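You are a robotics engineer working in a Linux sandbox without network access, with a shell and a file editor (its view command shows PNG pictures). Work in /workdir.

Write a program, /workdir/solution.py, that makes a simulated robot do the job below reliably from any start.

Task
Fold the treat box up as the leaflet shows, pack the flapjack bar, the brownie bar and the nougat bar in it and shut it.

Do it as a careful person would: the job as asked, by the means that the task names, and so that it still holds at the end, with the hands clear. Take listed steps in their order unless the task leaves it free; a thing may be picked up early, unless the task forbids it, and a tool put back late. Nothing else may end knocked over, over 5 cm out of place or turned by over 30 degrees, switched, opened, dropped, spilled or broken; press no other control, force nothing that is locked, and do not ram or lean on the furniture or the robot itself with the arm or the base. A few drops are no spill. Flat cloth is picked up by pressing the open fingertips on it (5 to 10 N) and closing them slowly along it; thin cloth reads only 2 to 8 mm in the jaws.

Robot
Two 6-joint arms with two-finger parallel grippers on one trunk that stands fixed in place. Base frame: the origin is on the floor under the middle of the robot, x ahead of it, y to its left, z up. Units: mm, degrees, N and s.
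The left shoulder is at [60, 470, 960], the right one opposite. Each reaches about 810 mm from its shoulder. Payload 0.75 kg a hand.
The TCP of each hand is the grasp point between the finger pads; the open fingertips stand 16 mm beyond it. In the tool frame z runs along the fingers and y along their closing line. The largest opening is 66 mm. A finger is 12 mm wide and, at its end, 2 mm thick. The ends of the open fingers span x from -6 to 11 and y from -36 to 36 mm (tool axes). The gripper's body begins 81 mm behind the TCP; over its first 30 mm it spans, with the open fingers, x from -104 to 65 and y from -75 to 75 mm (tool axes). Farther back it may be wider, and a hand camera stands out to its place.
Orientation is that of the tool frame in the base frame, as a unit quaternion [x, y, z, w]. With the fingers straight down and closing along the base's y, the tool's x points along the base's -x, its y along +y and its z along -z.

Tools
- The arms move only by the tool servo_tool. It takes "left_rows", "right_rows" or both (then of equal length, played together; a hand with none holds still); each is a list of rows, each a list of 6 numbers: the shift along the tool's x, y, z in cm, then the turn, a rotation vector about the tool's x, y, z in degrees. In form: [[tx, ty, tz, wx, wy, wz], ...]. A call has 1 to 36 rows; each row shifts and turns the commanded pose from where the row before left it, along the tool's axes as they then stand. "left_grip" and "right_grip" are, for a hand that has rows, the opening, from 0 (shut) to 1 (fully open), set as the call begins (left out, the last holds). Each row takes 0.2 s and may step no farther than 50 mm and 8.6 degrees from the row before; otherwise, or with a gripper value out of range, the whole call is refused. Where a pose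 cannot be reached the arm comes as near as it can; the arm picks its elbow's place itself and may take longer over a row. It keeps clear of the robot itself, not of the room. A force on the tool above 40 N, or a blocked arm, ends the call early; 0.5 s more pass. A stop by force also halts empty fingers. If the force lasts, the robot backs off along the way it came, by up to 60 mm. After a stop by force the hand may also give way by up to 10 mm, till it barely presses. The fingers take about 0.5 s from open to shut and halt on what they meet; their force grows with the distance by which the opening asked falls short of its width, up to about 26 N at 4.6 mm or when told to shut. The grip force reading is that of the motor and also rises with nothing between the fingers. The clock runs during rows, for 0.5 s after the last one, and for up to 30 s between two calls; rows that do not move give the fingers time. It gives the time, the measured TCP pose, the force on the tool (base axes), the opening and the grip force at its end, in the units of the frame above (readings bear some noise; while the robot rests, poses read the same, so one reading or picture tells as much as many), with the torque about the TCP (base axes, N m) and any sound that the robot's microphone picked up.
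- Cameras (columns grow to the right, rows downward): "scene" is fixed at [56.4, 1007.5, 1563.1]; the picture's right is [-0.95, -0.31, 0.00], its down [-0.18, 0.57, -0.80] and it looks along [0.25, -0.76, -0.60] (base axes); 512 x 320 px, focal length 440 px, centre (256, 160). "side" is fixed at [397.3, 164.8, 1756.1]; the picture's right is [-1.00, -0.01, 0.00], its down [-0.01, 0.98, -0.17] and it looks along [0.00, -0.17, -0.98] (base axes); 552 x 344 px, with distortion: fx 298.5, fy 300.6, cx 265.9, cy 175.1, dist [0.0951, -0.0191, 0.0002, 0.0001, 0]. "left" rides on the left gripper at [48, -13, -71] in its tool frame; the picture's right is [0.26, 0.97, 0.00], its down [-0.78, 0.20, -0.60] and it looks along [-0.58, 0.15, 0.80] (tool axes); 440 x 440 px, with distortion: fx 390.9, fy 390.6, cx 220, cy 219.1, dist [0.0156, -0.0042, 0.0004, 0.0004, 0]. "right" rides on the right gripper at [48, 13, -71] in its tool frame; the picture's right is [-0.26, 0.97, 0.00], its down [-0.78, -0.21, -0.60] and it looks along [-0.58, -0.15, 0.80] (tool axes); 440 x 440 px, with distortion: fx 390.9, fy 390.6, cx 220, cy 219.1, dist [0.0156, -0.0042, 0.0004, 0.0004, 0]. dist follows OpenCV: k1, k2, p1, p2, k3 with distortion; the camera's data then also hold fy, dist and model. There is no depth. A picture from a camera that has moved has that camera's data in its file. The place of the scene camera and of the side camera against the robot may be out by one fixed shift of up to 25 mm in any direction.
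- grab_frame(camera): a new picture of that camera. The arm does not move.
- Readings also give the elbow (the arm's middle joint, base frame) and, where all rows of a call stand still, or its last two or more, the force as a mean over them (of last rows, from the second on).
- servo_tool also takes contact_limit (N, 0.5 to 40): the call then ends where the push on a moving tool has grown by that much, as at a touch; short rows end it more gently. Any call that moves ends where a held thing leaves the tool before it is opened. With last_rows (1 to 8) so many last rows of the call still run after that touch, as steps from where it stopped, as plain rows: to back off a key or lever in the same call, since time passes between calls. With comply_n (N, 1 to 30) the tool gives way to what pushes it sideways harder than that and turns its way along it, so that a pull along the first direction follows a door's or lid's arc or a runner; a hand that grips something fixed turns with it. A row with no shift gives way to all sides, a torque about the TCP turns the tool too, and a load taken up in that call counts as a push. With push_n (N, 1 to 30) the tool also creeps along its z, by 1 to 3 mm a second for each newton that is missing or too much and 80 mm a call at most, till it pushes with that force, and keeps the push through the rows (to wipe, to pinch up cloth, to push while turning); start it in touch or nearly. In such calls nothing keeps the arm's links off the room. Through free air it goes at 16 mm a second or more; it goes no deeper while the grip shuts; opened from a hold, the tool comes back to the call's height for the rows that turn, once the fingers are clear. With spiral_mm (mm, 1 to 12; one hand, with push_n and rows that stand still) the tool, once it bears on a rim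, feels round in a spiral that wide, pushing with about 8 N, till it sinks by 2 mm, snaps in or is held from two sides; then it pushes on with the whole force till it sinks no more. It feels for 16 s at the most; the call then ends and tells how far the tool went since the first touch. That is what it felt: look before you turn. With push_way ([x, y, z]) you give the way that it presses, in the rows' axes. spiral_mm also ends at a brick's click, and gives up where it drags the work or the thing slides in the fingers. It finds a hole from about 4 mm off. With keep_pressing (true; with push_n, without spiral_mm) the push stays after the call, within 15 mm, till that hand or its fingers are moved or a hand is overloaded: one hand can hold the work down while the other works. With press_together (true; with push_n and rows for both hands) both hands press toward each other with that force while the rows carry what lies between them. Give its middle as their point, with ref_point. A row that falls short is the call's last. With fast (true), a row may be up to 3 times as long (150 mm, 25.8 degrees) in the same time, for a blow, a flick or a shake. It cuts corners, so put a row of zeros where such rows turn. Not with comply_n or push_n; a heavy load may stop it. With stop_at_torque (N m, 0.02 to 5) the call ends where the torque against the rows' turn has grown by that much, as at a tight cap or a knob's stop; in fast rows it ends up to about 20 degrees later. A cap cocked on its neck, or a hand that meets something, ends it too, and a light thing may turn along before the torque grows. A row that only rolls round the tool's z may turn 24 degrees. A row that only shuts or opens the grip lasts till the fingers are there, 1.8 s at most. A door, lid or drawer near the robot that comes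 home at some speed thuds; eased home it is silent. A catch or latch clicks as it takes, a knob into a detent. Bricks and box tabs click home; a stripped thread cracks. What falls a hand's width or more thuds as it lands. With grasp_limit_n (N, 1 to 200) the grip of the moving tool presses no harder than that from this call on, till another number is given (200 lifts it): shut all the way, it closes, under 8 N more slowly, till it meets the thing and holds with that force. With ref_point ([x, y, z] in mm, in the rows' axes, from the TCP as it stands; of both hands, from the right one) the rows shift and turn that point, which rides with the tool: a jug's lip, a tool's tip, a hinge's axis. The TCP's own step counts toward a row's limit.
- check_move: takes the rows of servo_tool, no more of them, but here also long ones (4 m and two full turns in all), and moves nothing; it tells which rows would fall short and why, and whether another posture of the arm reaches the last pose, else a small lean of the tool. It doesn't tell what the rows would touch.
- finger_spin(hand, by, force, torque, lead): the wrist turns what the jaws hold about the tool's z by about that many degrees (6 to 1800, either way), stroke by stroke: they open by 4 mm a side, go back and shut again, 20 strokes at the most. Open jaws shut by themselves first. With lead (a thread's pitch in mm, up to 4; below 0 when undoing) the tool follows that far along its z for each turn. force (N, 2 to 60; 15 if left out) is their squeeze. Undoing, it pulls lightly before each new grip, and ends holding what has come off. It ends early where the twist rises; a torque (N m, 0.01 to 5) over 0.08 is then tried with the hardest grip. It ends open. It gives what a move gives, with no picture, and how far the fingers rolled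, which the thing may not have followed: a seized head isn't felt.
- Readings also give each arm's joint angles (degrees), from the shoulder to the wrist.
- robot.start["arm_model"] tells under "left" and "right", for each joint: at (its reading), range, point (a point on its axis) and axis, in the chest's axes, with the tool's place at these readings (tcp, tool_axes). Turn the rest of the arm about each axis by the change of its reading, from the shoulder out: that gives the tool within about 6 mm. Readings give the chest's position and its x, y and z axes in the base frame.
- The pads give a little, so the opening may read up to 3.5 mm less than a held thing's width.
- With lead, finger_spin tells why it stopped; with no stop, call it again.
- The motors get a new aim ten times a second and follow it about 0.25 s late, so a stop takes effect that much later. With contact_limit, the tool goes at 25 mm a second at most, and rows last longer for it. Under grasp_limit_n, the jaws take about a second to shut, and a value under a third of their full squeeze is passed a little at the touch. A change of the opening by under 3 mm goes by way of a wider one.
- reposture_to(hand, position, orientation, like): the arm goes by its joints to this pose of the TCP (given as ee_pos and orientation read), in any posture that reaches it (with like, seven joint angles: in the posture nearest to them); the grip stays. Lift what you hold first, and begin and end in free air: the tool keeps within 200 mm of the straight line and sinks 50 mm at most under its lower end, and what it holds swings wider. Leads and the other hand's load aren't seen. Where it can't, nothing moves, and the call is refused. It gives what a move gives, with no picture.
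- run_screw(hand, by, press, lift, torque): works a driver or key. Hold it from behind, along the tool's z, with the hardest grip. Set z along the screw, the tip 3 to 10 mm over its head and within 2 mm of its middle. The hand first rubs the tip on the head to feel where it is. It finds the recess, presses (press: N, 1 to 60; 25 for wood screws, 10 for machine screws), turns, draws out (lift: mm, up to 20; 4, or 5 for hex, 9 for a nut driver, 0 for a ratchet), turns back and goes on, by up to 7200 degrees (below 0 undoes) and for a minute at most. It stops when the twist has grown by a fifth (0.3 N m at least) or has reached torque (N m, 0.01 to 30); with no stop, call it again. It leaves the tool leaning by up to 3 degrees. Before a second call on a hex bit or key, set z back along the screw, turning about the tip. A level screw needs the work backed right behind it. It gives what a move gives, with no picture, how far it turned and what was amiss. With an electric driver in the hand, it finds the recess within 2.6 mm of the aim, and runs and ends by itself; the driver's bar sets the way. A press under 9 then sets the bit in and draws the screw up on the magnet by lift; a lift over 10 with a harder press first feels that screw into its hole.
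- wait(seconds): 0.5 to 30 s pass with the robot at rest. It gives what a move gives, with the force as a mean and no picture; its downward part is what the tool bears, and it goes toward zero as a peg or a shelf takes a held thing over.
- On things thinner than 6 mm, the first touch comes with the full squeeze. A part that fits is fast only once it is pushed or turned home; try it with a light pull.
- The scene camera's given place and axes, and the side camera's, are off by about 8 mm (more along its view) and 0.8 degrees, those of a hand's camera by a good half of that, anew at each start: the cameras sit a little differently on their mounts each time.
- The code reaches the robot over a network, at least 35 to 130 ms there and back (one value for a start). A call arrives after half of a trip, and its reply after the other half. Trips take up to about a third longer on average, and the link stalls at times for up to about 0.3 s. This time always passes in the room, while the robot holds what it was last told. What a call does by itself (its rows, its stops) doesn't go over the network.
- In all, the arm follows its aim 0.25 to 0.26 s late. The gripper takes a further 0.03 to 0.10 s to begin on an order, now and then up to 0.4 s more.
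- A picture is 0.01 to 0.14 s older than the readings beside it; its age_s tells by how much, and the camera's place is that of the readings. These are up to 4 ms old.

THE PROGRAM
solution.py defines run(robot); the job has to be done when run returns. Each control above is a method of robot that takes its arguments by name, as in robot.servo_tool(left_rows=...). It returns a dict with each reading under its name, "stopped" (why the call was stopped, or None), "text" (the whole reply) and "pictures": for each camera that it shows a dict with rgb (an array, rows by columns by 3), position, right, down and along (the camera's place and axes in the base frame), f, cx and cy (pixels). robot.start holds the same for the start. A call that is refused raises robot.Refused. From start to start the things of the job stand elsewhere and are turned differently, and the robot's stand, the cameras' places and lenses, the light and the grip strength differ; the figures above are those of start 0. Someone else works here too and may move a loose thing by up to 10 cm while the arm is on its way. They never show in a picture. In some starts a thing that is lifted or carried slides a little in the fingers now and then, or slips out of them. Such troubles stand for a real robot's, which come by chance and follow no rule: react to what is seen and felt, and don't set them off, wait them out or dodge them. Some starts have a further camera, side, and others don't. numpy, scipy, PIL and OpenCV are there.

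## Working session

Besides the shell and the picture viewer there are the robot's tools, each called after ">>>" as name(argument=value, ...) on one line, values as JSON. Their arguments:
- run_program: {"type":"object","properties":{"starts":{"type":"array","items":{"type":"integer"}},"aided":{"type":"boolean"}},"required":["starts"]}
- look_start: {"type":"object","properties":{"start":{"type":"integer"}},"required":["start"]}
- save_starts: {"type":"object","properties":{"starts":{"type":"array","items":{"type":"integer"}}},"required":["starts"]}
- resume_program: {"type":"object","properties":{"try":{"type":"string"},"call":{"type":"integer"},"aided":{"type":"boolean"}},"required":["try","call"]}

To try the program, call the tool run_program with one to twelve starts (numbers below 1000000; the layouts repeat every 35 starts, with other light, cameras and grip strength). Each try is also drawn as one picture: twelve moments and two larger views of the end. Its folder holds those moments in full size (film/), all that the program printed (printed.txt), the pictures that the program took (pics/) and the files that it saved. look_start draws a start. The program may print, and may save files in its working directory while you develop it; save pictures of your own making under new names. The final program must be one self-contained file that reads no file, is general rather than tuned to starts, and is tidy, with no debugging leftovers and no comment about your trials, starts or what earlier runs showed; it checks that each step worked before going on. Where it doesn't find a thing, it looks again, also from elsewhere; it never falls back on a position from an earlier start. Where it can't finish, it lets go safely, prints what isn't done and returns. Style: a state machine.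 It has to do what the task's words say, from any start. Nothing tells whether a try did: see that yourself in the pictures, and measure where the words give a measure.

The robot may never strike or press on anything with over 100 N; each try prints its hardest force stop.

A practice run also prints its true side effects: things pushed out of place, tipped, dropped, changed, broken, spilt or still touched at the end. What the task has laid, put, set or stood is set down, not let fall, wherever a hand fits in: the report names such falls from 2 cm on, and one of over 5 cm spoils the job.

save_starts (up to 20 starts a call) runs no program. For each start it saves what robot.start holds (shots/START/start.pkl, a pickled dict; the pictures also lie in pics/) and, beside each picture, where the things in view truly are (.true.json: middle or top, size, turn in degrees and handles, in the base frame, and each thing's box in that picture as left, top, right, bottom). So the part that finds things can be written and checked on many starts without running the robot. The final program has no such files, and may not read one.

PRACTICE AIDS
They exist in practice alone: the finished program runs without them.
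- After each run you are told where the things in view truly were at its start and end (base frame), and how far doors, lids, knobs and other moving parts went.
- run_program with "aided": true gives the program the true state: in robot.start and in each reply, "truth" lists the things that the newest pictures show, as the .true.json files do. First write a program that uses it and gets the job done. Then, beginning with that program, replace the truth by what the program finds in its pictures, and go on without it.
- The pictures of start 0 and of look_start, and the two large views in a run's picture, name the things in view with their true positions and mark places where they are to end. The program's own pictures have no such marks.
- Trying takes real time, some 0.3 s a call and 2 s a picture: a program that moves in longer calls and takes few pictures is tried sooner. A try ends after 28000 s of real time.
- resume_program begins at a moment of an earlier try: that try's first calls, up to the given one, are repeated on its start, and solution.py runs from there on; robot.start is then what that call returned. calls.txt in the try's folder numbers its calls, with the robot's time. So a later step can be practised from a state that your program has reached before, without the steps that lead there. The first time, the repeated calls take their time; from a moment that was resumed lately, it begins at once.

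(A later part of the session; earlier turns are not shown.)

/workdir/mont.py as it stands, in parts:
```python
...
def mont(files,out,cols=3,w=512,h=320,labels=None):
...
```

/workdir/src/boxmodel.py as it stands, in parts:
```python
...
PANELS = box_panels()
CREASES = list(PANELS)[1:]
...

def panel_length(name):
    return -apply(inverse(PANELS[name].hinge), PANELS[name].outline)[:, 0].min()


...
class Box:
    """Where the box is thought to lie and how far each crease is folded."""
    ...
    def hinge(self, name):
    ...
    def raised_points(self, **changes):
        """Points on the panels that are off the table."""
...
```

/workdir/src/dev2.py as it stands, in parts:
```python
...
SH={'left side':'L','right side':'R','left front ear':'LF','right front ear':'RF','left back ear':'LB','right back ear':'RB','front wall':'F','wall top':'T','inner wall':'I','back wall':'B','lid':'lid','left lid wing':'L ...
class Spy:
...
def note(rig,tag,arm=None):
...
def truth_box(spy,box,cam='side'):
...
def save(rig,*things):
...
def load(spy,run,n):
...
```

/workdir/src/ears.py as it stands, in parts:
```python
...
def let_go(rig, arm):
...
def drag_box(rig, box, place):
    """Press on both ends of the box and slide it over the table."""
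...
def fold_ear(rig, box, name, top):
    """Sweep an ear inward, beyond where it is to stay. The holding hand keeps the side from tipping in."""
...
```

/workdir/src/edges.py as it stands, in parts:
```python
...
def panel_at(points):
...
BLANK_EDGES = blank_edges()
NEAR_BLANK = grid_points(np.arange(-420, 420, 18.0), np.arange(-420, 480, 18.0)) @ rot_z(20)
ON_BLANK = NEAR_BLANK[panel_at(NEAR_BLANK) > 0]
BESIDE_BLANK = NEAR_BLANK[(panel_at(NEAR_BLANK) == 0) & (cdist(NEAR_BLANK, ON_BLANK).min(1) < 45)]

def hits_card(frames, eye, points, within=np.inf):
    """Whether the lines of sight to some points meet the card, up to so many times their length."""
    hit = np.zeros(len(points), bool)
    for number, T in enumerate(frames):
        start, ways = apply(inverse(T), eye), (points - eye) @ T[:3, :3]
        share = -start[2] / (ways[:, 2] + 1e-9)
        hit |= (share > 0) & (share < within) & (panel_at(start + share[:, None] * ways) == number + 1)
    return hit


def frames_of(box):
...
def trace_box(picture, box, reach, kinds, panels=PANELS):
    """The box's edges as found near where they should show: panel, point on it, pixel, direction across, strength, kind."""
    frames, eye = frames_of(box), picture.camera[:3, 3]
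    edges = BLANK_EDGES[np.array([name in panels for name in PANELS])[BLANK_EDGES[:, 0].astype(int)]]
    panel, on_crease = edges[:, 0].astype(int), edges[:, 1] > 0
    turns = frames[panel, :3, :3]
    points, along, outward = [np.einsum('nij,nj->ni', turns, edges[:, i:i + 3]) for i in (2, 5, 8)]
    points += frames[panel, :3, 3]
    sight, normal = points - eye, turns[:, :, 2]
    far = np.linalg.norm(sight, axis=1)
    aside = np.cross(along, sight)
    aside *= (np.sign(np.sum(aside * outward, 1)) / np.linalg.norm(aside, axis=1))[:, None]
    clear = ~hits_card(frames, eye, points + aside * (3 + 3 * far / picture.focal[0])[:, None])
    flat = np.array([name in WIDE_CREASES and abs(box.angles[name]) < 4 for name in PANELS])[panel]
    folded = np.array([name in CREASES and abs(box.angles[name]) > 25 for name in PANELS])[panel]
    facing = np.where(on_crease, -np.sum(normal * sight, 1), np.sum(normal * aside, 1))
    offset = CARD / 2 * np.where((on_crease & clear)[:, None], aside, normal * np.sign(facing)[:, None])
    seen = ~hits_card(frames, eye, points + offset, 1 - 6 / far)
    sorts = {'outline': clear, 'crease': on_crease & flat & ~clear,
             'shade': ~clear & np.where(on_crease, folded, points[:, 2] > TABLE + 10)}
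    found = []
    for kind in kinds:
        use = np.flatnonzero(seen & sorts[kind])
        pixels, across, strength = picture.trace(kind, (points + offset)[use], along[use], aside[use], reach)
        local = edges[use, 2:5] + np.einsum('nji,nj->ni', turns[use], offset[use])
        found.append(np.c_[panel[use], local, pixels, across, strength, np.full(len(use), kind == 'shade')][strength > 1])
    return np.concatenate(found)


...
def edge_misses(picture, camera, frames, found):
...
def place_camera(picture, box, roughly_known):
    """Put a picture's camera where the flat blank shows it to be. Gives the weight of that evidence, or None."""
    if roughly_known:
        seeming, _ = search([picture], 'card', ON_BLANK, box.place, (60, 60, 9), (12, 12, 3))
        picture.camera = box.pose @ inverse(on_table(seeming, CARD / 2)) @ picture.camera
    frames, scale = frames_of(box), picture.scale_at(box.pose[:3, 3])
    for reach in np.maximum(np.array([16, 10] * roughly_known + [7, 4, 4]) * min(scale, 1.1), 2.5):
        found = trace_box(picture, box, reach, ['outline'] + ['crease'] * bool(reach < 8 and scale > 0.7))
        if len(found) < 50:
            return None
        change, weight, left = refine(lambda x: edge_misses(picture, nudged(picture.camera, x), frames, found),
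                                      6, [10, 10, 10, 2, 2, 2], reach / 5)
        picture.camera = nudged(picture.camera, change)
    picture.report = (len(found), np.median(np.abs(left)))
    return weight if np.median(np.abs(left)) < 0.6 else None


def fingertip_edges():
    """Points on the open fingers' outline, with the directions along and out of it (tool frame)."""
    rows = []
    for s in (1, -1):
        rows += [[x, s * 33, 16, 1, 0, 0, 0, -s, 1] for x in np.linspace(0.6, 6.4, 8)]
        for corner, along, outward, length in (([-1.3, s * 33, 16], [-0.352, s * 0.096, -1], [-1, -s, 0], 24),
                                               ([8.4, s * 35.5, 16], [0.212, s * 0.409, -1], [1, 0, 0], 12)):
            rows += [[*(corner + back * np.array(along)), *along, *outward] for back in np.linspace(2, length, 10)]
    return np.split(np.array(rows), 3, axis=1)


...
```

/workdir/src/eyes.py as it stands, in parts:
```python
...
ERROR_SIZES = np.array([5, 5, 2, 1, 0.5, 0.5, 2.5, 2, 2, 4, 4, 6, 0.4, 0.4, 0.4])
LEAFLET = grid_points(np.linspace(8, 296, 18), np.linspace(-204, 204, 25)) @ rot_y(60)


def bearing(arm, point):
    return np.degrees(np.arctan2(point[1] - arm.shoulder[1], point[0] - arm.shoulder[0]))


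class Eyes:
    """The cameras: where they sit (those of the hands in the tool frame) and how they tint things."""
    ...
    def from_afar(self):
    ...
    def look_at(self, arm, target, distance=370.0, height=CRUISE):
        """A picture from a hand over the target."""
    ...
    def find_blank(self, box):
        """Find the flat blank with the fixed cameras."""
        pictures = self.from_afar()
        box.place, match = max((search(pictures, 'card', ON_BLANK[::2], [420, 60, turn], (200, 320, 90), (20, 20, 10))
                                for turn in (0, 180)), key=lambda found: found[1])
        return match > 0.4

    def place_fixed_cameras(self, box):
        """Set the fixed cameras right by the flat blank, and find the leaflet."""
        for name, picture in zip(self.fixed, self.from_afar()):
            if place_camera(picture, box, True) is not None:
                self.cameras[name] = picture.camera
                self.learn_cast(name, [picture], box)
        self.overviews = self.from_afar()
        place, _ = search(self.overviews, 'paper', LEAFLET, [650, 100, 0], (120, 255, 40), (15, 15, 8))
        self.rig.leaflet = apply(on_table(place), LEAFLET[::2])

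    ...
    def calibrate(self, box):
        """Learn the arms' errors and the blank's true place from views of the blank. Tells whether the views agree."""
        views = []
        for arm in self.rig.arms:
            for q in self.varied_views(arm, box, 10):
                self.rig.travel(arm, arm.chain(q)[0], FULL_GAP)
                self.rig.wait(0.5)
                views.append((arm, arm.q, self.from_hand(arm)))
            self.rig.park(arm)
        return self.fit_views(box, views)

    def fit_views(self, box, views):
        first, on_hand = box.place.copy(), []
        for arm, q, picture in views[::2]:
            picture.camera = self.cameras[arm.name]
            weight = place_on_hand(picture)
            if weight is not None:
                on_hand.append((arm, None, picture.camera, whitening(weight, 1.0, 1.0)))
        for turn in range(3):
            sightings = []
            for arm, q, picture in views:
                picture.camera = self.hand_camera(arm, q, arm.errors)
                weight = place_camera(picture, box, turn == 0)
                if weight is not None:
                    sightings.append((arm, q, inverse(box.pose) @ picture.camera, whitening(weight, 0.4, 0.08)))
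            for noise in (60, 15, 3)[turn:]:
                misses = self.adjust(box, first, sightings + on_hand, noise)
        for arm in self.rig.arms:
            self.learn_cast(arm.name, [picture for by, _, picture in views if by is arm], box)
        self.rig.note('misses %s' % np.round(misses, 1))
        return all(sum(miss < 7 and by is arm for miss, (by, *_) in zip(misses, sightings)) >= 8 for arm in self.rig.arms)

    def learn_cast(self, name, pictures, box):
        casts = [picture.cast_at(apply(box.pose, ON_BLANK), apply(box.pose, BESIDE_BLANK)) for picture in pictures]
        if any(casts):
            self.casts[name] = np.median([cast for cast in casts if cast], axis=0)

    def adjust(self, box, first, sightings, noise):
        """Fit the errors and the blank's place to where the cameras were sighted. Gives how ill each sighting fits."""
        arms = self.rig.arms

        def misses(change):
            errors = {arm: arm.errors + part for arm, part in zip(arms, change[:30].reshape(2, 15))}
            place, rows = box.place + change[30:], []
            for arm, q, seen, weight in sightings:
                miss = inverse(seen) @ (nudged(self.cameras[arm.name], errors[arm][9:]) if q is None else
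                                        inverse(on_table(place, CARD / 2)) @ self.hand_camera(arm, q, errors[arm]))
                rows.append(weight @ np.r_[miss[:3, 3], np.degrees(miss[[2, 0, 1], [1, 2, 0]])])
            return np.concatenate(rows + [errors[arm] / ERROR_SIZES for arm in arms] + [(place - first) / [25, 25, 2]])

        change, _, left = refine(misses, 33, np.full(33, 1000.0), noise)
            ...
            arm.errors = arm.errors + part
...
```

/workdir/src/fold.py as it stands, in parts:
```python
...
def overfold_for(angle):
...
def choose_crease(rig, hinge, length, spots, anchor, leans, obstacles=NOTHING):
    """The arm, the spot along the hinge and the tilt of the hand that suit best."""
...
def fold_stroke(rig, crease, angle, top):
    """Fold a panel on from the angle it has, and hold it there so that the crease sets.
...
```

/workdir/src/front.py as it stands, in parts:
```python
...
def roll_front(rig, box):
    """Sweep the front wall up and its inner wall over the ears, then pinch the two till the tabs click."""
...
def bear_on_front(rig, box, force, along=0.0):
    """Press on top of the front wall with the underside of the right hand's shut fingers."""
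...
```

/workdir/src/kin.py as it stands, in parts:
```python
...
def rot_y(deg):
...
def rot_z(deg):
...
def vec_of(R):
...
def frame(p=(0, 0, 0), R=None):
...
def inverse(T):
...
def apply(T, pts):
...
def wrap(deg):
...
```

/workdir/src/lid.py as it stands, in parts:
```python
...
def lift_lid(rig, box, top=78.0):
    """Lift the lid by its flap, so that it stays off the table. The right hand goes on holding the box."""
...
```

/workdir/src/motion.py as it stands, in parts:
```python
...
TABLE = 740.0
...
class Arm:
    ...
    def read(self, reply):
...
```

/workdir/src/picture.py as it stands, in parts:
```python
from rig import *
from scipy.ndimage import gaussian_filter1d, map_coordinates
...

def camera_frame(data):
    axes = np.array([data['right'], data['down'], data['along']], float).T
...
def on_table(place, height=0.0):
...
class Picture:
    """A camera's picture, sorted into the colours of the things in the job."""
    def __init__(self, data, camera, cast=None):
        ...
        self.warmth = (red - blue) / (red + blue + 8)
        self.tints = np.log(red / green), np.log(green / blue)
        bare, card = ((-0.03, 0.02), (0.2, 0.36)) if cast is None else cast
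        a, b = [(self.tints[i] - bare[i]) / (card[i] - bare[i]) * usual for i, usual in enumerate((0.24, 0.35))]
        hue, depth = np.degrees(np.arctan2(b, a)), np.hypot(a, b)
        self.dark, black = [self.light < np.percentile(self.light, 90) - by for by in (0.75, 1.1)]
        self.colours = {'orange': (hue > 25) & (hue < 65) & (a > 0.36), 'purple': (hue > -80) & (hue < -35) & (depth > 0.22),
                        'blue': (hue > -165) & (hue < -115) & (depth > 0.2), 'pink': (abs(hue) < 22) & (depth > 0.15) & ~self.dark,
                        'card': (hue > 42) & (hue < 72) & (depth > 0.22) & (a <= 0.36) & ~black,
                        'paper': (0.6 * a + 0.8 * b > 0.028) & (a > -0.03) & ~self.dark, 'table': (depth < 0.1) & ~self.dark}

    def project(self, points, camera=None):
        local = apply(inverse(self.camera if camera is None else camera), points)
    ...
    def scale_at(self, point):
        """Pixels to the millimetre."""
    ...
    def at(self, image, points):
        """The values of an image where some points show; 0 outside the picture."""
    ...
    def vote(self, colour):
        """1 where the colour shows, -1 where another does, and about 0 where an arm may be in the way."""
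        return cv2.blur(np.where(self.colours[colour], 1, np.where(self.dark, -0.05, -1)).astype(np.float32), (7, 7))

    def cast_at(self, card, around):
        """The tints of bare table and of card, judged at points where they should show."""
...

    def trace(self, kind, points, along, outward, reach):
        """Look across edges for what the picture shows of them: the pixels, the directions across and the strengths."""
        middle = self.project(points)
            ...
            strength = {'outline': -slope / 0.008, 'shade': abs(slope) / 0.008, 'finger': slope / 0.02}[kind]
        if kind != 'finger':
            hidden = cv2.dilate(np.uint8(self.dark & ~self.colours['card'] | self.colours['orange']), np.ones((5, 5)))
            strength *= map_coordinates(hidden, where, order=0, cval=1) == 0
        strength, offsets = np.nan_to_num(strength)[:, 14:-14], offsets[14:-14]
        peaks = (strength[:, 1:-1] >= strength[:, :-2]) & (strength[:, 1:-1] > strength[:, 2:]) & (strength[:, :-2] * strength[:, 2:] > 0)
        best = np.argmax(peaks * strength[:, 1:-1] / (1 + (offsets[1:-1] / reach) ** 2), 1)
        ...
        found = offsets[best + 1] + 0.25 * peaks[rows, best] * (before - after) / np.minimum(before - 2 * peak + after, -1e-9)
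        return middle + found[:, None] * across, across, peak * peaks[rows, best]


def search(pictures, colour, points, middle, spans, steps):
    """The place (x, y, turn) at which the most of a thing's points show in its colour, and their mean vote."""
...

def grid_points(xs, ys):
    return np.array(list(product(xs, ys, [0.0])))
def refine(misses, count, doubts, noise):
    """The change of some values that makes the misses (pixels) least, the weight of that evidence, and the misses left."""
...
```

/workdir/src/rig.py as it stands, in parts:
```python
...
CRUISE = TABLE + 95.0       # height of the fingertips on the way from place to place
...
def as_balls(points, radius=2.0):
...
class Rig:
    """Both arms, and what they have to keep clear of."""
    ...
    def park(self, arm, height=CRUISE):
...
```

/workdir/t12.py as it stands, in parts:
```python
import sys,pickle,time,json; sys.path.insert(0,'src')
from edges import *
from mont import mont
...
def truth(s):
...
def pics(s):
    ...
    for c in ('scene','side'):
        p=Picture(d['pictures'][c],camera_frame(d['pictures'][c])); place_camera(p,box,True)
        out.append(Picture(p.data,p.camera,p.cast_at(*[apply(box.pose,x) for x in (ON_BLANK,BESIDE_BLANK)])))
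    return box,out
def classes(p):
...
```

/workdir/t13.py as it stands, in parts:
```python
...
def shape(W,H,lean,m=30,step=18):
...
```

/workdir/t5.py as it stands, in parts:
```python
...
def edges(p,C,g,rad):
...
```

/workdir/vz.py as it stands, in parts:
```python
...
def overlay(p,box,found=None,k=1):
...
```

```bash
cd /workdir; python3 - <<'E'
s=open('src/picture.py').read()
s=s.replace("""        return cv2.blur(np.where(self.colours[colour], 1, np.where(self.dark, -0.05, -1)).astype(np.float32), (7, 7))
""","""        shown = np.uint8(self.colours[colour])
        if colour in WRAPPERS:
            for patch in cv2.findContours(cv2.medianBlur(shown, 3), cv2.RETR_EXTERNAL, cv2.CHAIN_APPROX_SIMPLE)[0]:
                cv2.fillConvexPoly(shown, cv2.convexHull(patch), 1)
        return cv2.blur(np.where(shown, 1, np.where(self.dark, -0.05, -1)).astype(np.float32), (7, 7))
""").replace("""def camera_frame(data):""","""WRAPPERS = ('orange', 'purple', 'blue')


def camera_frame(data):""")
open('src/picture.py','w').write(s)
E
cat > src/bars.py <<'E'
from lid import *

# ---------------------------------------------------------------- the bars

GENTLE = 4.5                # N of grip that leave no dent
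GRIP_HEIGHT = 7.5           # of the fingertips over a bar's underside


class Bar:
    """A bar in its wrapper. Its frame has x along it; its slot is its place in the box."""

    def __init__(self, name, colour, size, slot):
        self.name, self.colour, self.slot, self.place = name, colour, slot, None
        self.length, self.width, self.height = size
        face = grid_points(np.linspace(-0.48, 0.48, 8) * self.length, np.linspace(-0.46, 0.46, 4) * self.width)
        self.shape = np.r_[face, face + [0, 0, self.height]]

    @property
    def points(self):
        return apply(on_table(self.place), self.shape)

    def find_in(self, pictures):
        self.place, match = search(pictures, self.colour, self.shape, [480, -40, 0], (260, 420, 90), (20, 20, 22.5))
        return match


def the_bars():
    return [Bar('flapjack bar', 'orange', (115, 42, 20), -57), Bar('brownie bar', 'purple', (90, 48, 21), 3),
            Bar('nougat bar', 'blue', (105, 36, 19), 60)]
E
sed -i 's/^from rig import \*/from eyes import */' src/fold.py
cat > t17.py <<'E'
from vz import *
from bars import *
from t12 import pics,truth
out={}
for s in range(35):
    box,ps=pics(s); T=truth(s); o=[]
    for b in the_bars():
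        t=T[b.name]; t=np.r_[t['centre'][:2],t['yaw']]
        for pp in (ps[:1],ps):
            m=b.find_in(pp); d=b.place-t; d[2]=wrap(2*d[2])/2
            o.append('%.2f%s'%(m,'' if np.abs(d).max()<4 else ' '+str(np.round(d).astype(int))))
    l=[search(pp,'paper',LEAFLET,[650,100,0],(120,255,40),(15,15,8))[0] for pp in (ps[:1],ps)]
    print(s,' '.join(o),'|',np.round(l[1]).astype(int),np.round(l[0]-l[1]).astype(int))
E
time python3 t17.py
```

```text
0 0.59 [-4 -8  2] 0.54 0.69 [  3 -11  16] 0.64 0.54 0.55 | [612 148  -2] [ 0 -3  1]
1 0.63 0.63 0.03 [  6 -13  24] 0.36 [ 1 -2  4] 0.00 [-417 -280  -14] 0.24 [ 6 -6  4] | [672  47   0] [ 5  3 -1]
2 1.00 [ 311 -221   -4] 0.47 [ 311 -221   -4] 0.65 [ 5 -5  7] 0.63 [ 3 -8  7] 0.51 [ 8 -9  5] 0.52 | [673  65   1] [ 3 -7  2]
3 0.57 [ 1  3 -6] 0.15 [ 1 -4 -6] 0.67 [  1  -2 -20] 0.68 0.47 [ 8 -3 16] 0.57 | [667 158   4] [ 13 -85  18]
4 0.70 [3 0 8] 0.65 [ 1 -5  6] 0.69 [ 1 -5  0] 0.64 [ 1 -5  0] 0.55 [ -4  -2 -14] 0.54 [-1  0 -4] | [643 123  -4] [-5  0  1]
5 0.59 0.57 0.73 0.71 0.64 0.61 | [662  53   3] [ 3  7 -3]
6 0.55 0.55 0.67 [ 8 -2  2] 0.66 0.51 [ 4  4 -2] 0.56 [ 4 -1  0] | [627   0   3] [0 0 0]
7 0.61 0.64 [ 1 -6  0] 0.61 [  3  -3 -10] 0.65 0.43 [0 2 9] 0.35 [ 2 -3  6] | [618 192  -4] [ 0 -5  2]
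8 0.87 [ 318 -201  -61] 0.59 0.64 0.65 [ 0 -5  3] 0.55 0.59 | [677  42   1] [ 2 -2  1]
9 0.07 [-50 -55  84] -0.00 [-15 -51  14] 0.69 [  0 -91  -4] 0.04 [ 6 -6  4] 0.65 [  -9 -121  -18] 0.14 [  -7 -130   -8] | [735  35 -39] [ -38 -113   26]
10 0.86 [ 318 -248  -27] 0.56 0.59 [  3  -3 -18] 0.64 [ 3 -3  4] 0.62 0.64 [3 1 7] | [733 100   2] [-3 -2  2]
11 0.68 [ -4 -10 -13] 0.46 [ -4 -34 -13] 0.68 [-6 -2  4] 0.40 [-12 -27  20] 0.63 [-4 -1 10] 0.62 [-11  -8 -10] | [618  20  -6] [-42  75   4]
12 0.75 [  0  -6 -15] 0.74 [ 2 -6 -5] 0.40 [  6  -5 -10] 0.56 0.59 [4 1 3] 0.59 | [670 232   3] [ 0 -3  2]
13 0.64 [-4 -2  4] 0.68 0.64 0.69 [-1 -4 -4] 0.61 [-2 -4 -1] 0.67 [-2 -4 -1] | [608 123   2] [ 0  8 -1]
14 0.68 [-1  0 -4] 0.63 [-1  0 -4] 0.53 0.59 0.35 [ 2 -5 -2] 0.49 | [643  75  -8] [2 2 0]
15 0.69 [ -4 -18  20] 0.68 [-2 -5  2] 0.63 [  0  -7 -11] 0.67 0.65 [ 3 -4  8] 0.68 | [608  17  10] [ 2 -2  0]
16 0.65 [  3 -14   2] 0.25 [-15  30   2] 0.63 [ 7 -3  9] 0.49 [-4 -1  6] 0.18 0.30 [ -2 -22 -15] | [715  78   5] [-72  58   4]
17 0.24 [-4  3  8] 0.39 0.80 [ 8  0 -1] 0.72 [ 5  0 -1] 0.44 0.53 | [572   5  11] [2 0 0]
18 0.55 [-3 -4 -5] 0.58 0.65 [ 1 -4  4] 0.68 [ 1 -4  4] 0.57 0.60 | [680 172  -1] [-2 -3  1]
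19 0.60 [ 2 -7 11] 0.60 [ 2 -4 -2] 0.67 [  5  -6 -25] 0.64 [  2  -4 -10] 0.56 [ 5 -5 -3] 0.58 | [647 128  -5] [-2 -2  1]
20 0.00 [-278 -318   79] 0.20 [ 0 -7 -1] 0.75 [ 5 -2  1] 0.70 [7 0 1] 0.72 [ 9 -3  1] 0.50 | [638  88  -3] [-3  3 -1]
21 0.53 [-2  0  4] 0.54 0.62 [-5 -8  0] 0.58 [ 0 -3 -5] 0.58 [-2 -6  4] 0.62 | [650 147  -2] [ 0 -3  1]
22 0.66 [-2 -6 -2] 0.65 [-2 -6 -2] 0.72 0.72 0.75 [-2 -6  7] 0.73 | [652  23   6] [-2  5  0]
23 0.73 0.71 0.63 [ 3  0 -8] 0.58 0.27 [10  1  0] 0.44 [5 1 0] | [608  47   6] [ 2  7 -3]
24 0.95 [ 297 -243  -10] 0.55 0.59 [-1 -8 -8] 0.64 [ 2 -4  2] 0.61 [-2 -2 -5] 0.64 [ 3 -4 -5] | [665  85   4] [-80  20  47]
25 0.58 [ 333 -206   72] 0.59 0.60 [ 4 -3 -6] 0.65 0.46 [0 5 7] 0.59 | [662 178  -3] [-107  -65   52]
26 0.59 [ 43  15 -12] 0.00 [-306 -221  -75] 0.69 [ 41 -20 -15] 0.44 [ 29 -14  -8] 0.58 [ 62  12 -12] 0.18 [ 60   5 -20] | [760  40 -13] [ 10 -10   4]
27 0.72 [ 0  1 -4] 0.66 0.76 [ 3 -1 -6] 0.72 [ 3 -1 -6] 0.63 [ 4  4 -7] 0.66 | [650 -35  -5] [-12 102 -44]
28 0.63 0.63 0.48 [-13  -8 -28] 0.48 [ -4  -6 -11] 0.61 [ 0 -5  8] 0.62 [-2 -1  5] | [598 175  -3] [ 0 -5  0]
29 0.71 [1 3 6] 0.70 0.69 [ 2  4 -8] 0.70 0.72 0.64 | [618 192   4] [0 5 0]
30 1.00 [ 361 -366  -64] 0.73 0.65 [ -1  -4 -12] 0.66 [ 1 -4  1] 0.57 0.65 [-4 -7  2] | [698 183 -13] [ 0 -3  1]
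31 0.55 [ 1  1 -4] 0.59 0.66 [ 3  1 12] 0.68 0.63 0.66 | [585  72  -2] [0 2 0]
32 0.66 [ 202 -270  -46] 0.62 [ 4 -1 -2] 0.73 [  4 -11  16] 0.70 [ 2 -2 -4] 0.58 [  5  -1 -10] 0.62 [ 3  2 -5] | [645 178   4] [  42 -157   27]
33 0.00 [-109 -265  -42] 0.05 0.20 [ 5  0 -8] 0.46 0.77 [ 6  2 -2] 0.74 | [585 107   5] [-13 145 -41]
34 0.62 0.63 0.38 [  7   2 -11] 0.54 [5 0 2] 0.00 [-296 -303   40] 0.25 [ 4  2 -2] | [605 183   1] [2 2 0]
real	0m50.901s
user	0m42.821s
sys	0m4.869s
```

```bash
cd /workdir; cat > t18.py <<'E'
from vz import *
from t12 import truth
ims=[];lab=[]
for s in range(40):
    d=pickle.load(open(f'shots/{s}/start.pkl','rb')); t=truth(s)['treat box']
    box=Box(); box.place=np.r_[t['centre'][:2],t['yaw']]
    for c in ('scene','side'):
        p=Picture(d['pictures'][c],camera_frame(d['pictures'][c])); C=p.camera; p.report=0
        pl,m=search([p],'card',ON_BLANK,box.place,(60,60,9),(12,12,3))
        w=place_camera(p,box,True); D=inverse(C)@p.camera
        if w is None or p.report[1]>.25:
            print(s,c,p.report,pl-box.place,np.r_[D[:3,3],vec_of(D[:3,:3])]); p.camera=C; b=Box(); b.place=pl; ims+=[overlay(p,b),classes(p)]; lab+=[str(s),'']
mont(ims[:12],'tmp/a.png',4,400,250,lab)
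E
python3 t18.py
```

```text
9 scene (64, np.float64(0.8692664963284273)) [-53.3  61.3   6.7] [-12.8  26.8 -35.9  -0.2   4.1   7.6]
11 side 0 [-30.7 -10.7  13. ] [-61.7 -17.    4.6   0.    3.4  12.5]
16 side 0 [-60. -32.  13.] [-106.6  -26.2    9.3   -0.     4.3   12.3]
26 scene 0 [-76. -72.  13.] [-170.   -77.9   55.7    0.     7.6   10.6]
```

View /workdir/tmp/a.png

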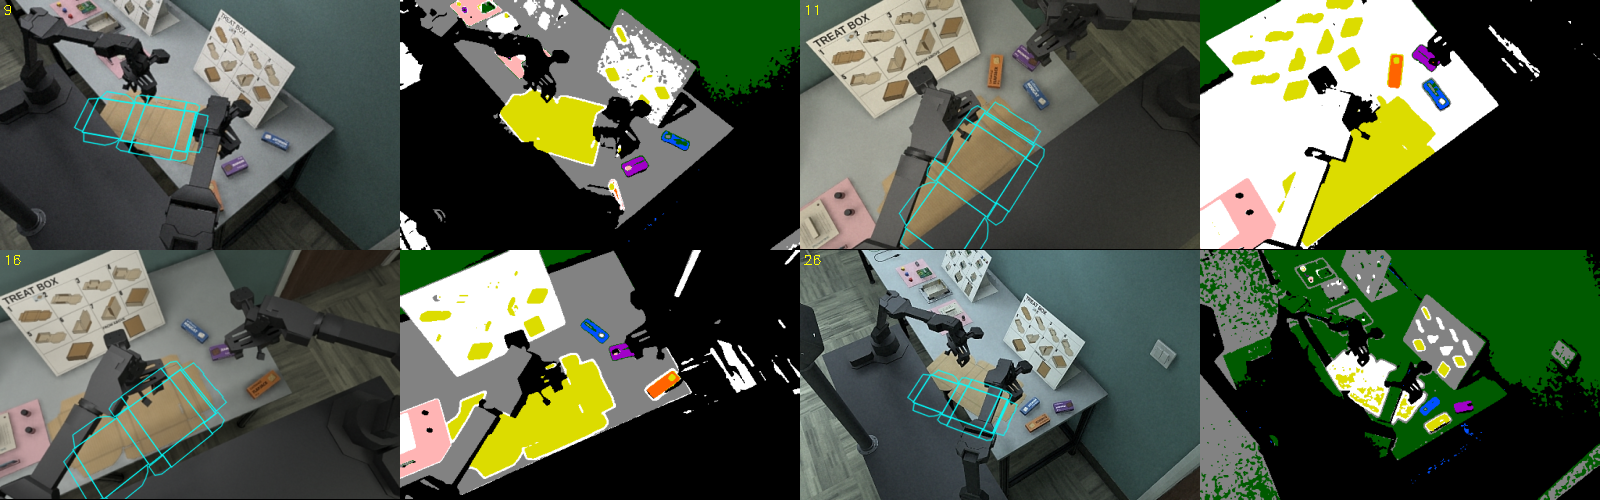

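```bash
cd /workdir; python3 - <<'E'
s=open('src/picture.py').read()
a=s.index('    def cast_at('); b=s.index('    def trace(')
s=s[:a]+'''    def tints_at(self, points):
        return np.transpose([self.at(tint, points[self.at(~self.dark, points)]) for tint in self.tints])

'''+s[b:]
a=s.index('def search('); b=s.index('def grid_points(')
s=s[:a]+'''def cast_of(pictures, points):
    """The tints of bare table and of card, judged at points of which a good share shows either."""
    tints = np.concatenate([picture.tints_at(points) for picture in pictures])
    if len(tints) < 50:
        return None
    bands = np.array_split(tints[tints.sum(1).argsort()], 10)
    bare, card = np.median(bands[1], 0), np.median(bands[-2], 0)
    return (bare, card) if (card - bare).min() > 0.08 else None


def search(pictures, colour, shape, middle, spans, steps):
    """The place (x, y, turn) at which a shape (points on it, points around it) best matches a colour, and the match."""
    points = np.concatenate(shape)
    weights = np.repeat([1, -1], [len(part) for part in shape]) / len(points)
    votes, spans, steps = [picture.vote(colour) for picture in pictures], np.array(spans, float), np.array(steps, float)
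    for _ in range(3):
        xs, ys, turns = [m + np.arange(-span, span + 1e-6, step) for m, span, step in zip(middle, spans, steps)]
        spots = grid_points(xs, ys) + [0, 0, TABLE]
        scores = np.array([np.mean([picture.at(vote, spots[:, None] + points @ rot_z(turn).T) @ weights
                                    for picture, vote in zip(pictures, votes)], 0) for turn in turns])
        turn, spot = np.unravel_index(scores.argmax(), scores.shape)
        middle, spans, steps = np.r_[spots[spot, :2], turns[turn]], steps * 4 / 3, steps / 3
    return middle, scores.max()


'''+s[b:]
s=s.replace("""        self.tints = np.log(red / green), np.log(green / blue)
""","""        self.tints = np.log(red / green), np.log(green / blue)
        self.dark, self.black = [self.light < np.percentile(self.light, 90) - by for by in (0.75, 1.1)]
        self.sort_colours(cast)

    def sort_colours(self, cast):
""").replace("""        self.dark, black = [self.light < np.percentile(self.light, 90) - by for by in (0.75, 1.1)]
""","").replace("& ~black","& ~self.black").replace("np.float32), (7, 7))","np.float32), (3, 3))").replace("np.where(self.dark, -0.05, -1)","np.where(self.dark, -0.1, -1)")
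open('src/picture.py','w').write(s)
s=open('src/edges.py').read()
a=s.index('NEAR_BLANK = '); b=s.index('\n\ndef hits_card')
s=s[:a]+'''NEAR_BLANK = grid_points(np.arange(-420, 420, 20.0), np.arange(-420, 480, 20.0)) @ rot_z(20)


def shape_of(inside):
    """Of the points near the blank, those inside a figure and those just around it."""
    return NEAR_BLANK[inside], NEAR_BLANK[~inside & (cdist(NEAR_BLANK, NEAR_BLANK[inside]).min(1) < 30)]


BLANK_SHAPE = shape_of(panel_at(NEAR_BLANK) > 0)
'''+s[b:]
s=s.replace("'card', ON_BLANK,","'card', BLANK_SHAPE,")
open('src/edges.py','w').write(s)
s=open('src/eyes.py').read()
a=s.index('LEAFLET = '); b=s.index('def bearing')
s=s[:a]+'''WORKTOP = grid_points(np.arange(270, 580, 10), np.arange(-200, 450, 10)) + [0, 0, TABLE]


def leaflet_shape(width=424.0, height=304.0, step=19.0):
    points = grid_points(np.arange(-1.5 * step, height + 2 * step, step), np.arange(-12.5, 13) * step)
    inside = (abs(points[:, 0] - height / 2) < height / 2) & (abs(points[:, 1]) < width / 2)
    points = np.where(points[:, :1] < 0, points, points @ rot_y(60))
    return points[inside], points[~inside]


'''+s[b:]
s=s.replace("'card', ON_BLANK[::2],","'card', BLANK_SHAPE,").replace("'paper', LEAFLET,","'paper', leaflet_shape(),").replace("LEAFLET[::2]","leaflet_shape()[0]")
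a=s.index('    def learn_cast('); b=s.index('    def adjust')
s=s[:a]+'''    def learn_cast(self, name, pictures, points):
        self.casts[name] = cast_of(pictures, points) or self.casts.get(name)
        for picture in pictures:
            picture.sort_colours(self.casts[name])

'''+s[b:]
s=s.replace("""        for arm in self.rig.arms:
            self.learn_cast(arm.name, [picture for by, _, picture in views if by is arm], box)
""","").replace("""        first, on_hand = box.place.copy(), []
""","""        first, on_hand = box.place.copy(), []
        for arm in self.rig.arms:
            self.learn_cast(arm.name, [picture for by, _, picture in views if by is arm], blank_and_table(box))
""").replace("""        self.rig.note('misses""","""        for arm in self.rig.arms:
            self.learn_cast(arm.name, [picture for by, _, picture in views if by is arm], blank_and_table(box))
        self.rig.note('misses""").replace("self.learn_cast(name, [picture], box)","self.learn_cast(name, [picture], blank_and_table(box))")
s=s.replace("""        pictures = self.from_afar()
""","""        pictures = self.from_afar()
        for name, picture in zip(self.fixed, pictures):
            self.learn_cast(name, [picture], WORKTOP)
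""").replace("def bearing(","""def blank_and_table(box):
    return apply(box.pose, np.r_[BLANK_SHAPE[0][::3], BLANK_SHAPE[1]])


def bearing(""")
open('src/eyes.py','w').write(s)
s=open('src/bars.py').read()
s=s.replace("""        self.shape = np.r_[face, face + [0, 0, self.height]]
""","""        around = grid_points(np.linspace(-0.5, 0.5, 10) * (self.length + 22), np.linspace(-0.5, 0.5, 6) * (self.width + 22))
        around = around[(abs(around[:, 0]) > self.length / 2) | (abs(around[:, 1]) > self.width / 2)]
        self.shape = np.r_[face, face + [0, 0, self.height]], np.r_[around, around + [0, 0, self.height]]
""").replace("on_table(self.place), self.shape)","on_table(self.place), self.shape[0])")
open('src/bars.py','w').write(s)
s=open('t12.py').read()
s=s.replace("from edges import *","from eyes import *").replace("; place_camera(p,box,True)","; p.sort_colours(cast_of([p],WORKTOP)); place_camera(p,box,True)").replace("p.cast_at(*[apply(box.pose,x) for x in (ON_BLANK,BESIDE_BLANK)])","cast_of([p],blank_and_table(box))")
open('t12.py','w').write(s)
s=open('t18.py').read()
s=s.replace("ON_BLANK,box.place,(60,60,9),(12,12,3))","BLANK_SHAPE,[420,60,0],(200,320,90),(20,20,10))").replace("p.report=0","p.report=0; p.sort_colours(cast_of([p],WORKTOP))").replace("p.report[1]>.25","p.report[1]>.25 or np.abs(pl-box.place).max()>60 or m<.45").replace("p.report,pl-box","p.report,m,pl-box").replace("mont(ims","if ims: mont(ims")
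open('t18.py','w').write(s)
E
python3 t18.py & python3 t17.py > tmp/o17; wait; cat tmp/o17
```

```text
11 side 0 0.5011669203775113 [  2.8 -22.3  16.3] [-61.3   1.4  -0.4   0.    3.3  12.2]
13 side (229, np.float64(0.08865660344498517)) 0.42612886879610146 [ -2.3 -11.6   0.1] [-10.8   5.8   1.3   0.    0.    0.8]Traceback (most recent call last):
  File "/workdir/t17.py", line 12, in <module>
    l=[search(pp,'paper',LEAFLET,[650,100,0],(120,255,40),(15,15,8))[0] for pp in (ps[:1],ps)]
                         ^^^^^^^
NameError: name 'LEAFLET' is not defined
```

```bash
cd /workdir; sed -i 's/LEAFLET,/leaflet_shape(),/; s/np.abs(d).max()<4/np.abs(d).max()<9/' t17.py; python3 t17.py | awk '{n=gsub(/\[/,"["); if (n>2 || $0 ~ /[0-9][0-9] +-?[0-9]+\]$/) print}'
```

```text
0 0.71 [-2 12  4] 0.75 0.51 [-1 -2 11] 0.69 0.56 0.71 | [610 155  -4] [ 0  2 -1]
1 0.86 0.87 0.23 [-14  16 -64] 0.48 0.21 [-110  451   84] 0.44 | [668  45   1] [0 0 1]
2 0.75 0.80 0.52 [ 3 -1 10] 0.72 0.70 [ 8 -9  2] 0.78 | [670  70  -1] [ 2 -2  1]
4 0.59 0.72 0.61 0.74 0.60 [ -6   2 -16] 0.70 | [642 125  -5] [-5 22 -2]
8 0.52 0.68 0.61 [ 3  1 10] 0.75 0.67 0.77 | [673  45  -1] [0 0 0]
9 0.36 [ -6 -11  -2] 0.58 0.78 0.80 0.72 0.78 | [652  43  -2] [0 0 0]
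10 0.41 [-9 15  3] 0.54 0.61 [ 1 -3  9] 0.71 0.73 0.75 | [727 103   1] [0 0 0]
11 0.54 [-6 -3 10] 0.54 [-17 -27  -8] 0.59 0.39 [-37 -20 -13] 0.62 0.61 [-28   4 -10] | [575  35   1] [-2 62 -4]
12 0.51 0.65 0.45 [-16 -10 -90] 0.62 0.51 0.60 | [670 237   0] [0 0 0]
14 0.88 0.88 0.58 0.72 0.37 [ 0 22 50] 0.62 | [638  75  -6] [2 2 0]
15 0.47 [ -2 -10  -3] 0.65 0.76 0.84 0.46 0.63 | [602  23   7] [3 2 0]
16 0.72 0.78 0.57 0.59 0.39 [ 29  12 -85] 0.65 | [640 143   5] [0 0 0]
17 0.35 0.59 0.83 0.83 0.44 0.66 | [568   2  11] [  2 -10   3]
20 0.24 [-11  36  52] 0.44 0.69 0.67 0.70 0.51 | [635  85   0] [ 3 -3  1]
21 0.73 0.79 0.69 [  4 -10  -8] 0.75 0.65 0.73 | [650 147  -2] [ 0 -3  0]
22 0.70 0.78 0.58 [-1 -2 10] 0.73 0.59 0.67 | [650  25   4] [-2  2  1]
24 0.71 0.76 0.47 [ 6 25 24] 0.67 0.56 0.68 | [665  90   0] [-3  2  0]
25 0.54 0.68 0.79 0.81 0.51 [  2   5 -18] 0.64 | [657 178  -4] [ 5  0 -1]
27 0.65 0.78 0.66 0.77 0.52 [  8  11 -12] 0.65 | [642 -35  -5] [ 3 -2  2]
28 0.61 0.74 0.60 [-13  -6 -34] 0.57 0.62 0.61 | [593 175  -3] [ 7 -8 -1]
31 0.76 0.82 0.59 [ 3 -3  9] 0.72 0.54 0.72 | [583  78  -4] [0 2 0]
32 0.51 0.69 0.51 [  2   1 -16] 0.67 0.61 0.75 | [640 178   2] [-3  0  1]
33 0.17 [182 244 -50] 0.51 0.39 [ -6 -27  88] 0.62 0.78 0.73 | [583 105   6] [ 7 -2  3]
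34 0.88 0.87 0.38 0.59 0.20 [-100  466    0] 0.49 | [605 178   4] [ 0  5 -1]
```

```bash
cd /workdir; python3 - <<'E'
s=open('src/picture.py').read()
s=s.replace("""        if kind != 'finger':
            hidden = cv2.dilate(np.uint8(self.dark & ~self.colours['card'] | self.colours['orange']), np.ones((5, 5)))
            strength *= map_coordinates(hidden, where, order=0, cval=1) == 0
        strength, offsets = np.nan_to_num(strength)[:, 14:-14], offsets[14:-14]
""","""        in_sight = (map_coordinates(self.hidden, where, order=0, cval=1) == 0)[:, 14:-14] | (kind == 'finger')
        strength, offsets = np.nan_to_num(strength[:, 14:-14]) * in_sight, offsets[14:-14]
""").replace("across, peak * peaks[rows, best]\n","across, np.where(in_sight.all(1) | (peak > 1), peak * peaks[rows, best], -1)\n")
s=s.replace("""'table': (depth < 0.1) & ~self.dark}
""","""'table': (depth < 0.1) & ~self.dark}
        self.hidden = cv2.dilate(np.uint8(self.black | (self.dark & (depth < 0.1)) | self.colours['orange']), np.ones((5, 5)))
""").replace('''the pixels, the directions across and the strengths."""''','''pixels, directions across and strengths (-1: hidden)."""''')
open('src/picture.py','w').write(s)
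s=open('src/edges.py').read()
s=s.replace("[strength > 1])\n    return np.concatenate(found)","[strength >= 0])\n    return np.concatenate(found)")
s=s.replace("""and scale > 0.7))
""","""and scale > 0.7))
        found = found[found[:, 8] > 1]
""")
s=s.replace('''def fingertip_edges''','''def agreement(pictures, box, panels=PANELS):
    """How many points of the box's edges show where they should, and how many should."""
    frames, shown, due = frames_of(box), 0.0, 1e-6
    for picture in pictures:
        found = trace_box(picture, box, 4, ('outline', 'shade'), panels)
        worth = np.where(found[:, 9] > 0, 0.5, 1)
        shown += worth @ ((found[:, 8] > 1) * np.exp(-(edge_misses(picture, picture.camera, frames, found) / 2.5) ** 2))
        due += worth.sum()
    return shown, due


def fit_box(pictures, box, doubts, reaches):
    """Refine the box's place, and the angles that are in doubt, by its edges."""
    def changed(change):
        return box.but(box.place + change[:3], {name: box.angles[name] + by for name, by in zip(doubts, change[3:])})

    def misses(change):
        frames = frames_of(changed(change))
        return np.concatenate([edge_misses(picture, picture.camera, frames, rows) * (rows[:, 8] > 1) / (1 + rows[:, 9])
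                               for picture, rows in zip(pictures, found)])

    scales = [picture.scale_at(box.pose[:3, 3]) for picture in pictures]
    for reach in reaches:
        found = [trace_box(picture, box, max(reach * scale, 2.5), ['outline'] + ['shade', 'crease'][:(reach < 7) * (1 + (scale > 0.7))])
                 for picture, scale in zip(pictures, scales)]
        box = changed(refine(misses, 3 + len(doubts), [10, 10, 3, *doubts.values()], reach / 5)[0])
    return box


def track_box(pictures, box, loose):
    """The box as the pictures show it: a little elsewhere, and each loose group of panels at one of some angles."""
    shadow = hits_card(frames_of(box), pictures[0].camera[:3, 3], apply(box.pose, NEAR_BLANK))
    place, _ = search(pictures[:1], 'card', shape_of(shadow), box.place, (48, 48, 9), (12, 12, 3))
    box = max((fit_box(pictures, guess, {}, (12, 8, 5)) for guess in (box, box.but(place))), key=lambda b: agreement(pictures, b)[0])
    for group in loose:
        moving = [name for name in PANELS if any(name in carried_by(first) for first in group)]
        box = max((box.but(box.place, dict(zip(group, angles))) for angles in product(*group.values())),
                  key=lambda b: np.dot(agreement(pictures, b, moving), (1, -0.3)))
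    doubts = {name: 1.0 for name in CREASES if box.angles[name] > 10}
    return fit_box(pictures, box, {**doubts, **{name: 8.0 for group in loose for name in group}}, (5, 4, 3))


def fingertip_edges''')
open('src/edges.py','w').write(s)
s=open('src/boxmodel.py').read()
s=s.replace('''def panel_length(''','''def carried_by(name):
    return [name] + [panel for child in CREASES if PANELS[child].parent == name for panel in carried_by(child)]


def panel_length(''').replace('''    @property
    def pose(self):
        return frame([self.place''','''    def but(self, place, angles=()):
        other = Box()
        other.place, other.angles = np.array(place, float), {**self.angles, **dict(angles)}
        return other

    @property
    def pose(self):
        return frame([self.place''')
open('src/boxmodel.py','w').write(s)
E
cat >> src/dev2.py <<'E'

def gauge(spy,box):
    "remember the transform from truth to the calibrated frame"
    t=Box(); truth_box(spy,t); return box.pose@inverse(t.pose)
def true_box(rig,cam='side'):
    t=Box(); truth_box(rig.robot,t,cam); T=rig.G@t.pose
    t.place=np.r_[T[:2,3],np.degrees(np.arctan2(T[1,0],T[0,0]))]; return t
def record(rig,tag,pictures,casts,**more):
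    pickle.dump(dict(tag=tag,pics=[(p.data,p.camera,c) for p,c in zip(pictures,casts)],**more),open('look%d.pkl'%rig.robot.n,'wb'))
E
cat > solution.py <<'E'
import sys; sys.path.insert(0,'/workdir/src')
from bars import *
from dev2 import *
def run(robot):
    spy=Spy(robot); rig=Rig(spy); box=Box(); eyes=Eyes(rig); rig.watch=[]
    for a in rig.arms: rig.park(a)
    eyes.find_blank(box); eyes.place_fixed_cameras(box)
    spy.p(eyes.calibrate(box),box.place,time.process_time()); eyes.place_fixed_cameras(box)
    rig.G=gauge(spy,box)
    def look(arm,y,*loose,height=CRUISE,distance=370):
        ps=[eyes.look_at(arm,apply(box.pose,[0,y,0]),distance,height)]+eyes.from_afar(); t=true_box(rig,None)
        record(rig,loose,ps,[eyes.casts[n] for n in [arm.name]+eyes.fixed],before=box,truth=t)
        t0=time.process_time(); b=track_box(ps[:2],box,loose)
        spy.p(spy.n,'LOOK',b.place-t.place,{SH[k]:(round(t.angles[k]),round(b.angles[k])) for k in SH if abs(b.angles[k]-t.angles[k])>2.5 or any(k in g for g in loose)},np.round(agreement(ps[:2],b)),'%.1fs'%(time.process_time()-t0))
        box.place,box.angles=t.place,t.angles
    P=np.array([405,66,0.]); R=range(0,121,4)
    def centre(arm,y):
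        d=box.place-P
        if np.hypot(*d[:2])>14 or abs(d[2])>5: drag_box(rig,box,P); look(arm,y)
    def panels(todo):
      for name,spots,want,y in todo:
        rig.watch=[name]
        for k in range(5):
            centre(rig.left,y); a=box.angles[name]
            if a>=want-5: break
            c=choose_crease(rig,box.hinge(name),panel_length(name),spots,15 if a<40 else 30,(0,25,50),as_balls(box.raised_points()))
            rig.park(rig.other(c.arm))
            spy.p('==',name,c.arm.name,c.along,c.side,c.tilts)
            fold_stroke(rig,c,a,overfold_for(want)+5)
            look(c.arm,y,{name:R})
      save(rig,box); rig.watch=None
    panels([('right side',(0,60,-60),87,0),('left side',(0,60,-60),87,0)])
    for name in ('left back ear','right back ear','left front ear','right front ear'):
        for a in rig.arms: rig.park(a)
        fold_ear(rig,box,name,overfold_for(88)+(6 if 'back' in name else 0))
        look(rig.left if 'back' in name else rig.right,30 if 'back' in name else -30,{name:R})
    save(rig,box)
    for name in ('right side','left side'):
        rig.watch=[name]; a=box.angles[name]
        c=choose_crease(rig,box.hinge(name),panel_length(name),(0,30,-30),38,(5,25,40),as_balls(box.raised_points()))
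        rig.park(rig.other(c.arm))
        fold_stroke(rig,c,a,95); look(c.arm,0,{name:R})
    centre(rig.right,-80); look(rig.right,-80); save(rig,box)
    rig.watch=['front wall','wall top','inner wall','left side','right side','left front ear','right front ear']
    rig.park(rig.right); roll_front(rig,box)
    FR={k:(30,50,70,90) for k in ('front wall','wall top','inner wall')}
    look(rig.right,-60,FR)
    if rig.sounds.count('click')>=2:
        bear_on_front(rig,box,22); let_go(rig,rig.right); rig.note('clicked'); look(rig.right,-60)
    save(rig,box)
    panels([('right lid wing',(0,30),93,215),('left lid wing',(0,),93,215),('lid flap',(0,50,-50),55,270)])
    BL={'back wall':range(10,91,5),'lid':range(0,61,15)}
    rig.park(rig.left); lift_lid(rig,box); let_go(rig,rig.right); look(rig.right,60,BL,height=TABLE+240,distance=430)
E
```

```text
(no output)
```

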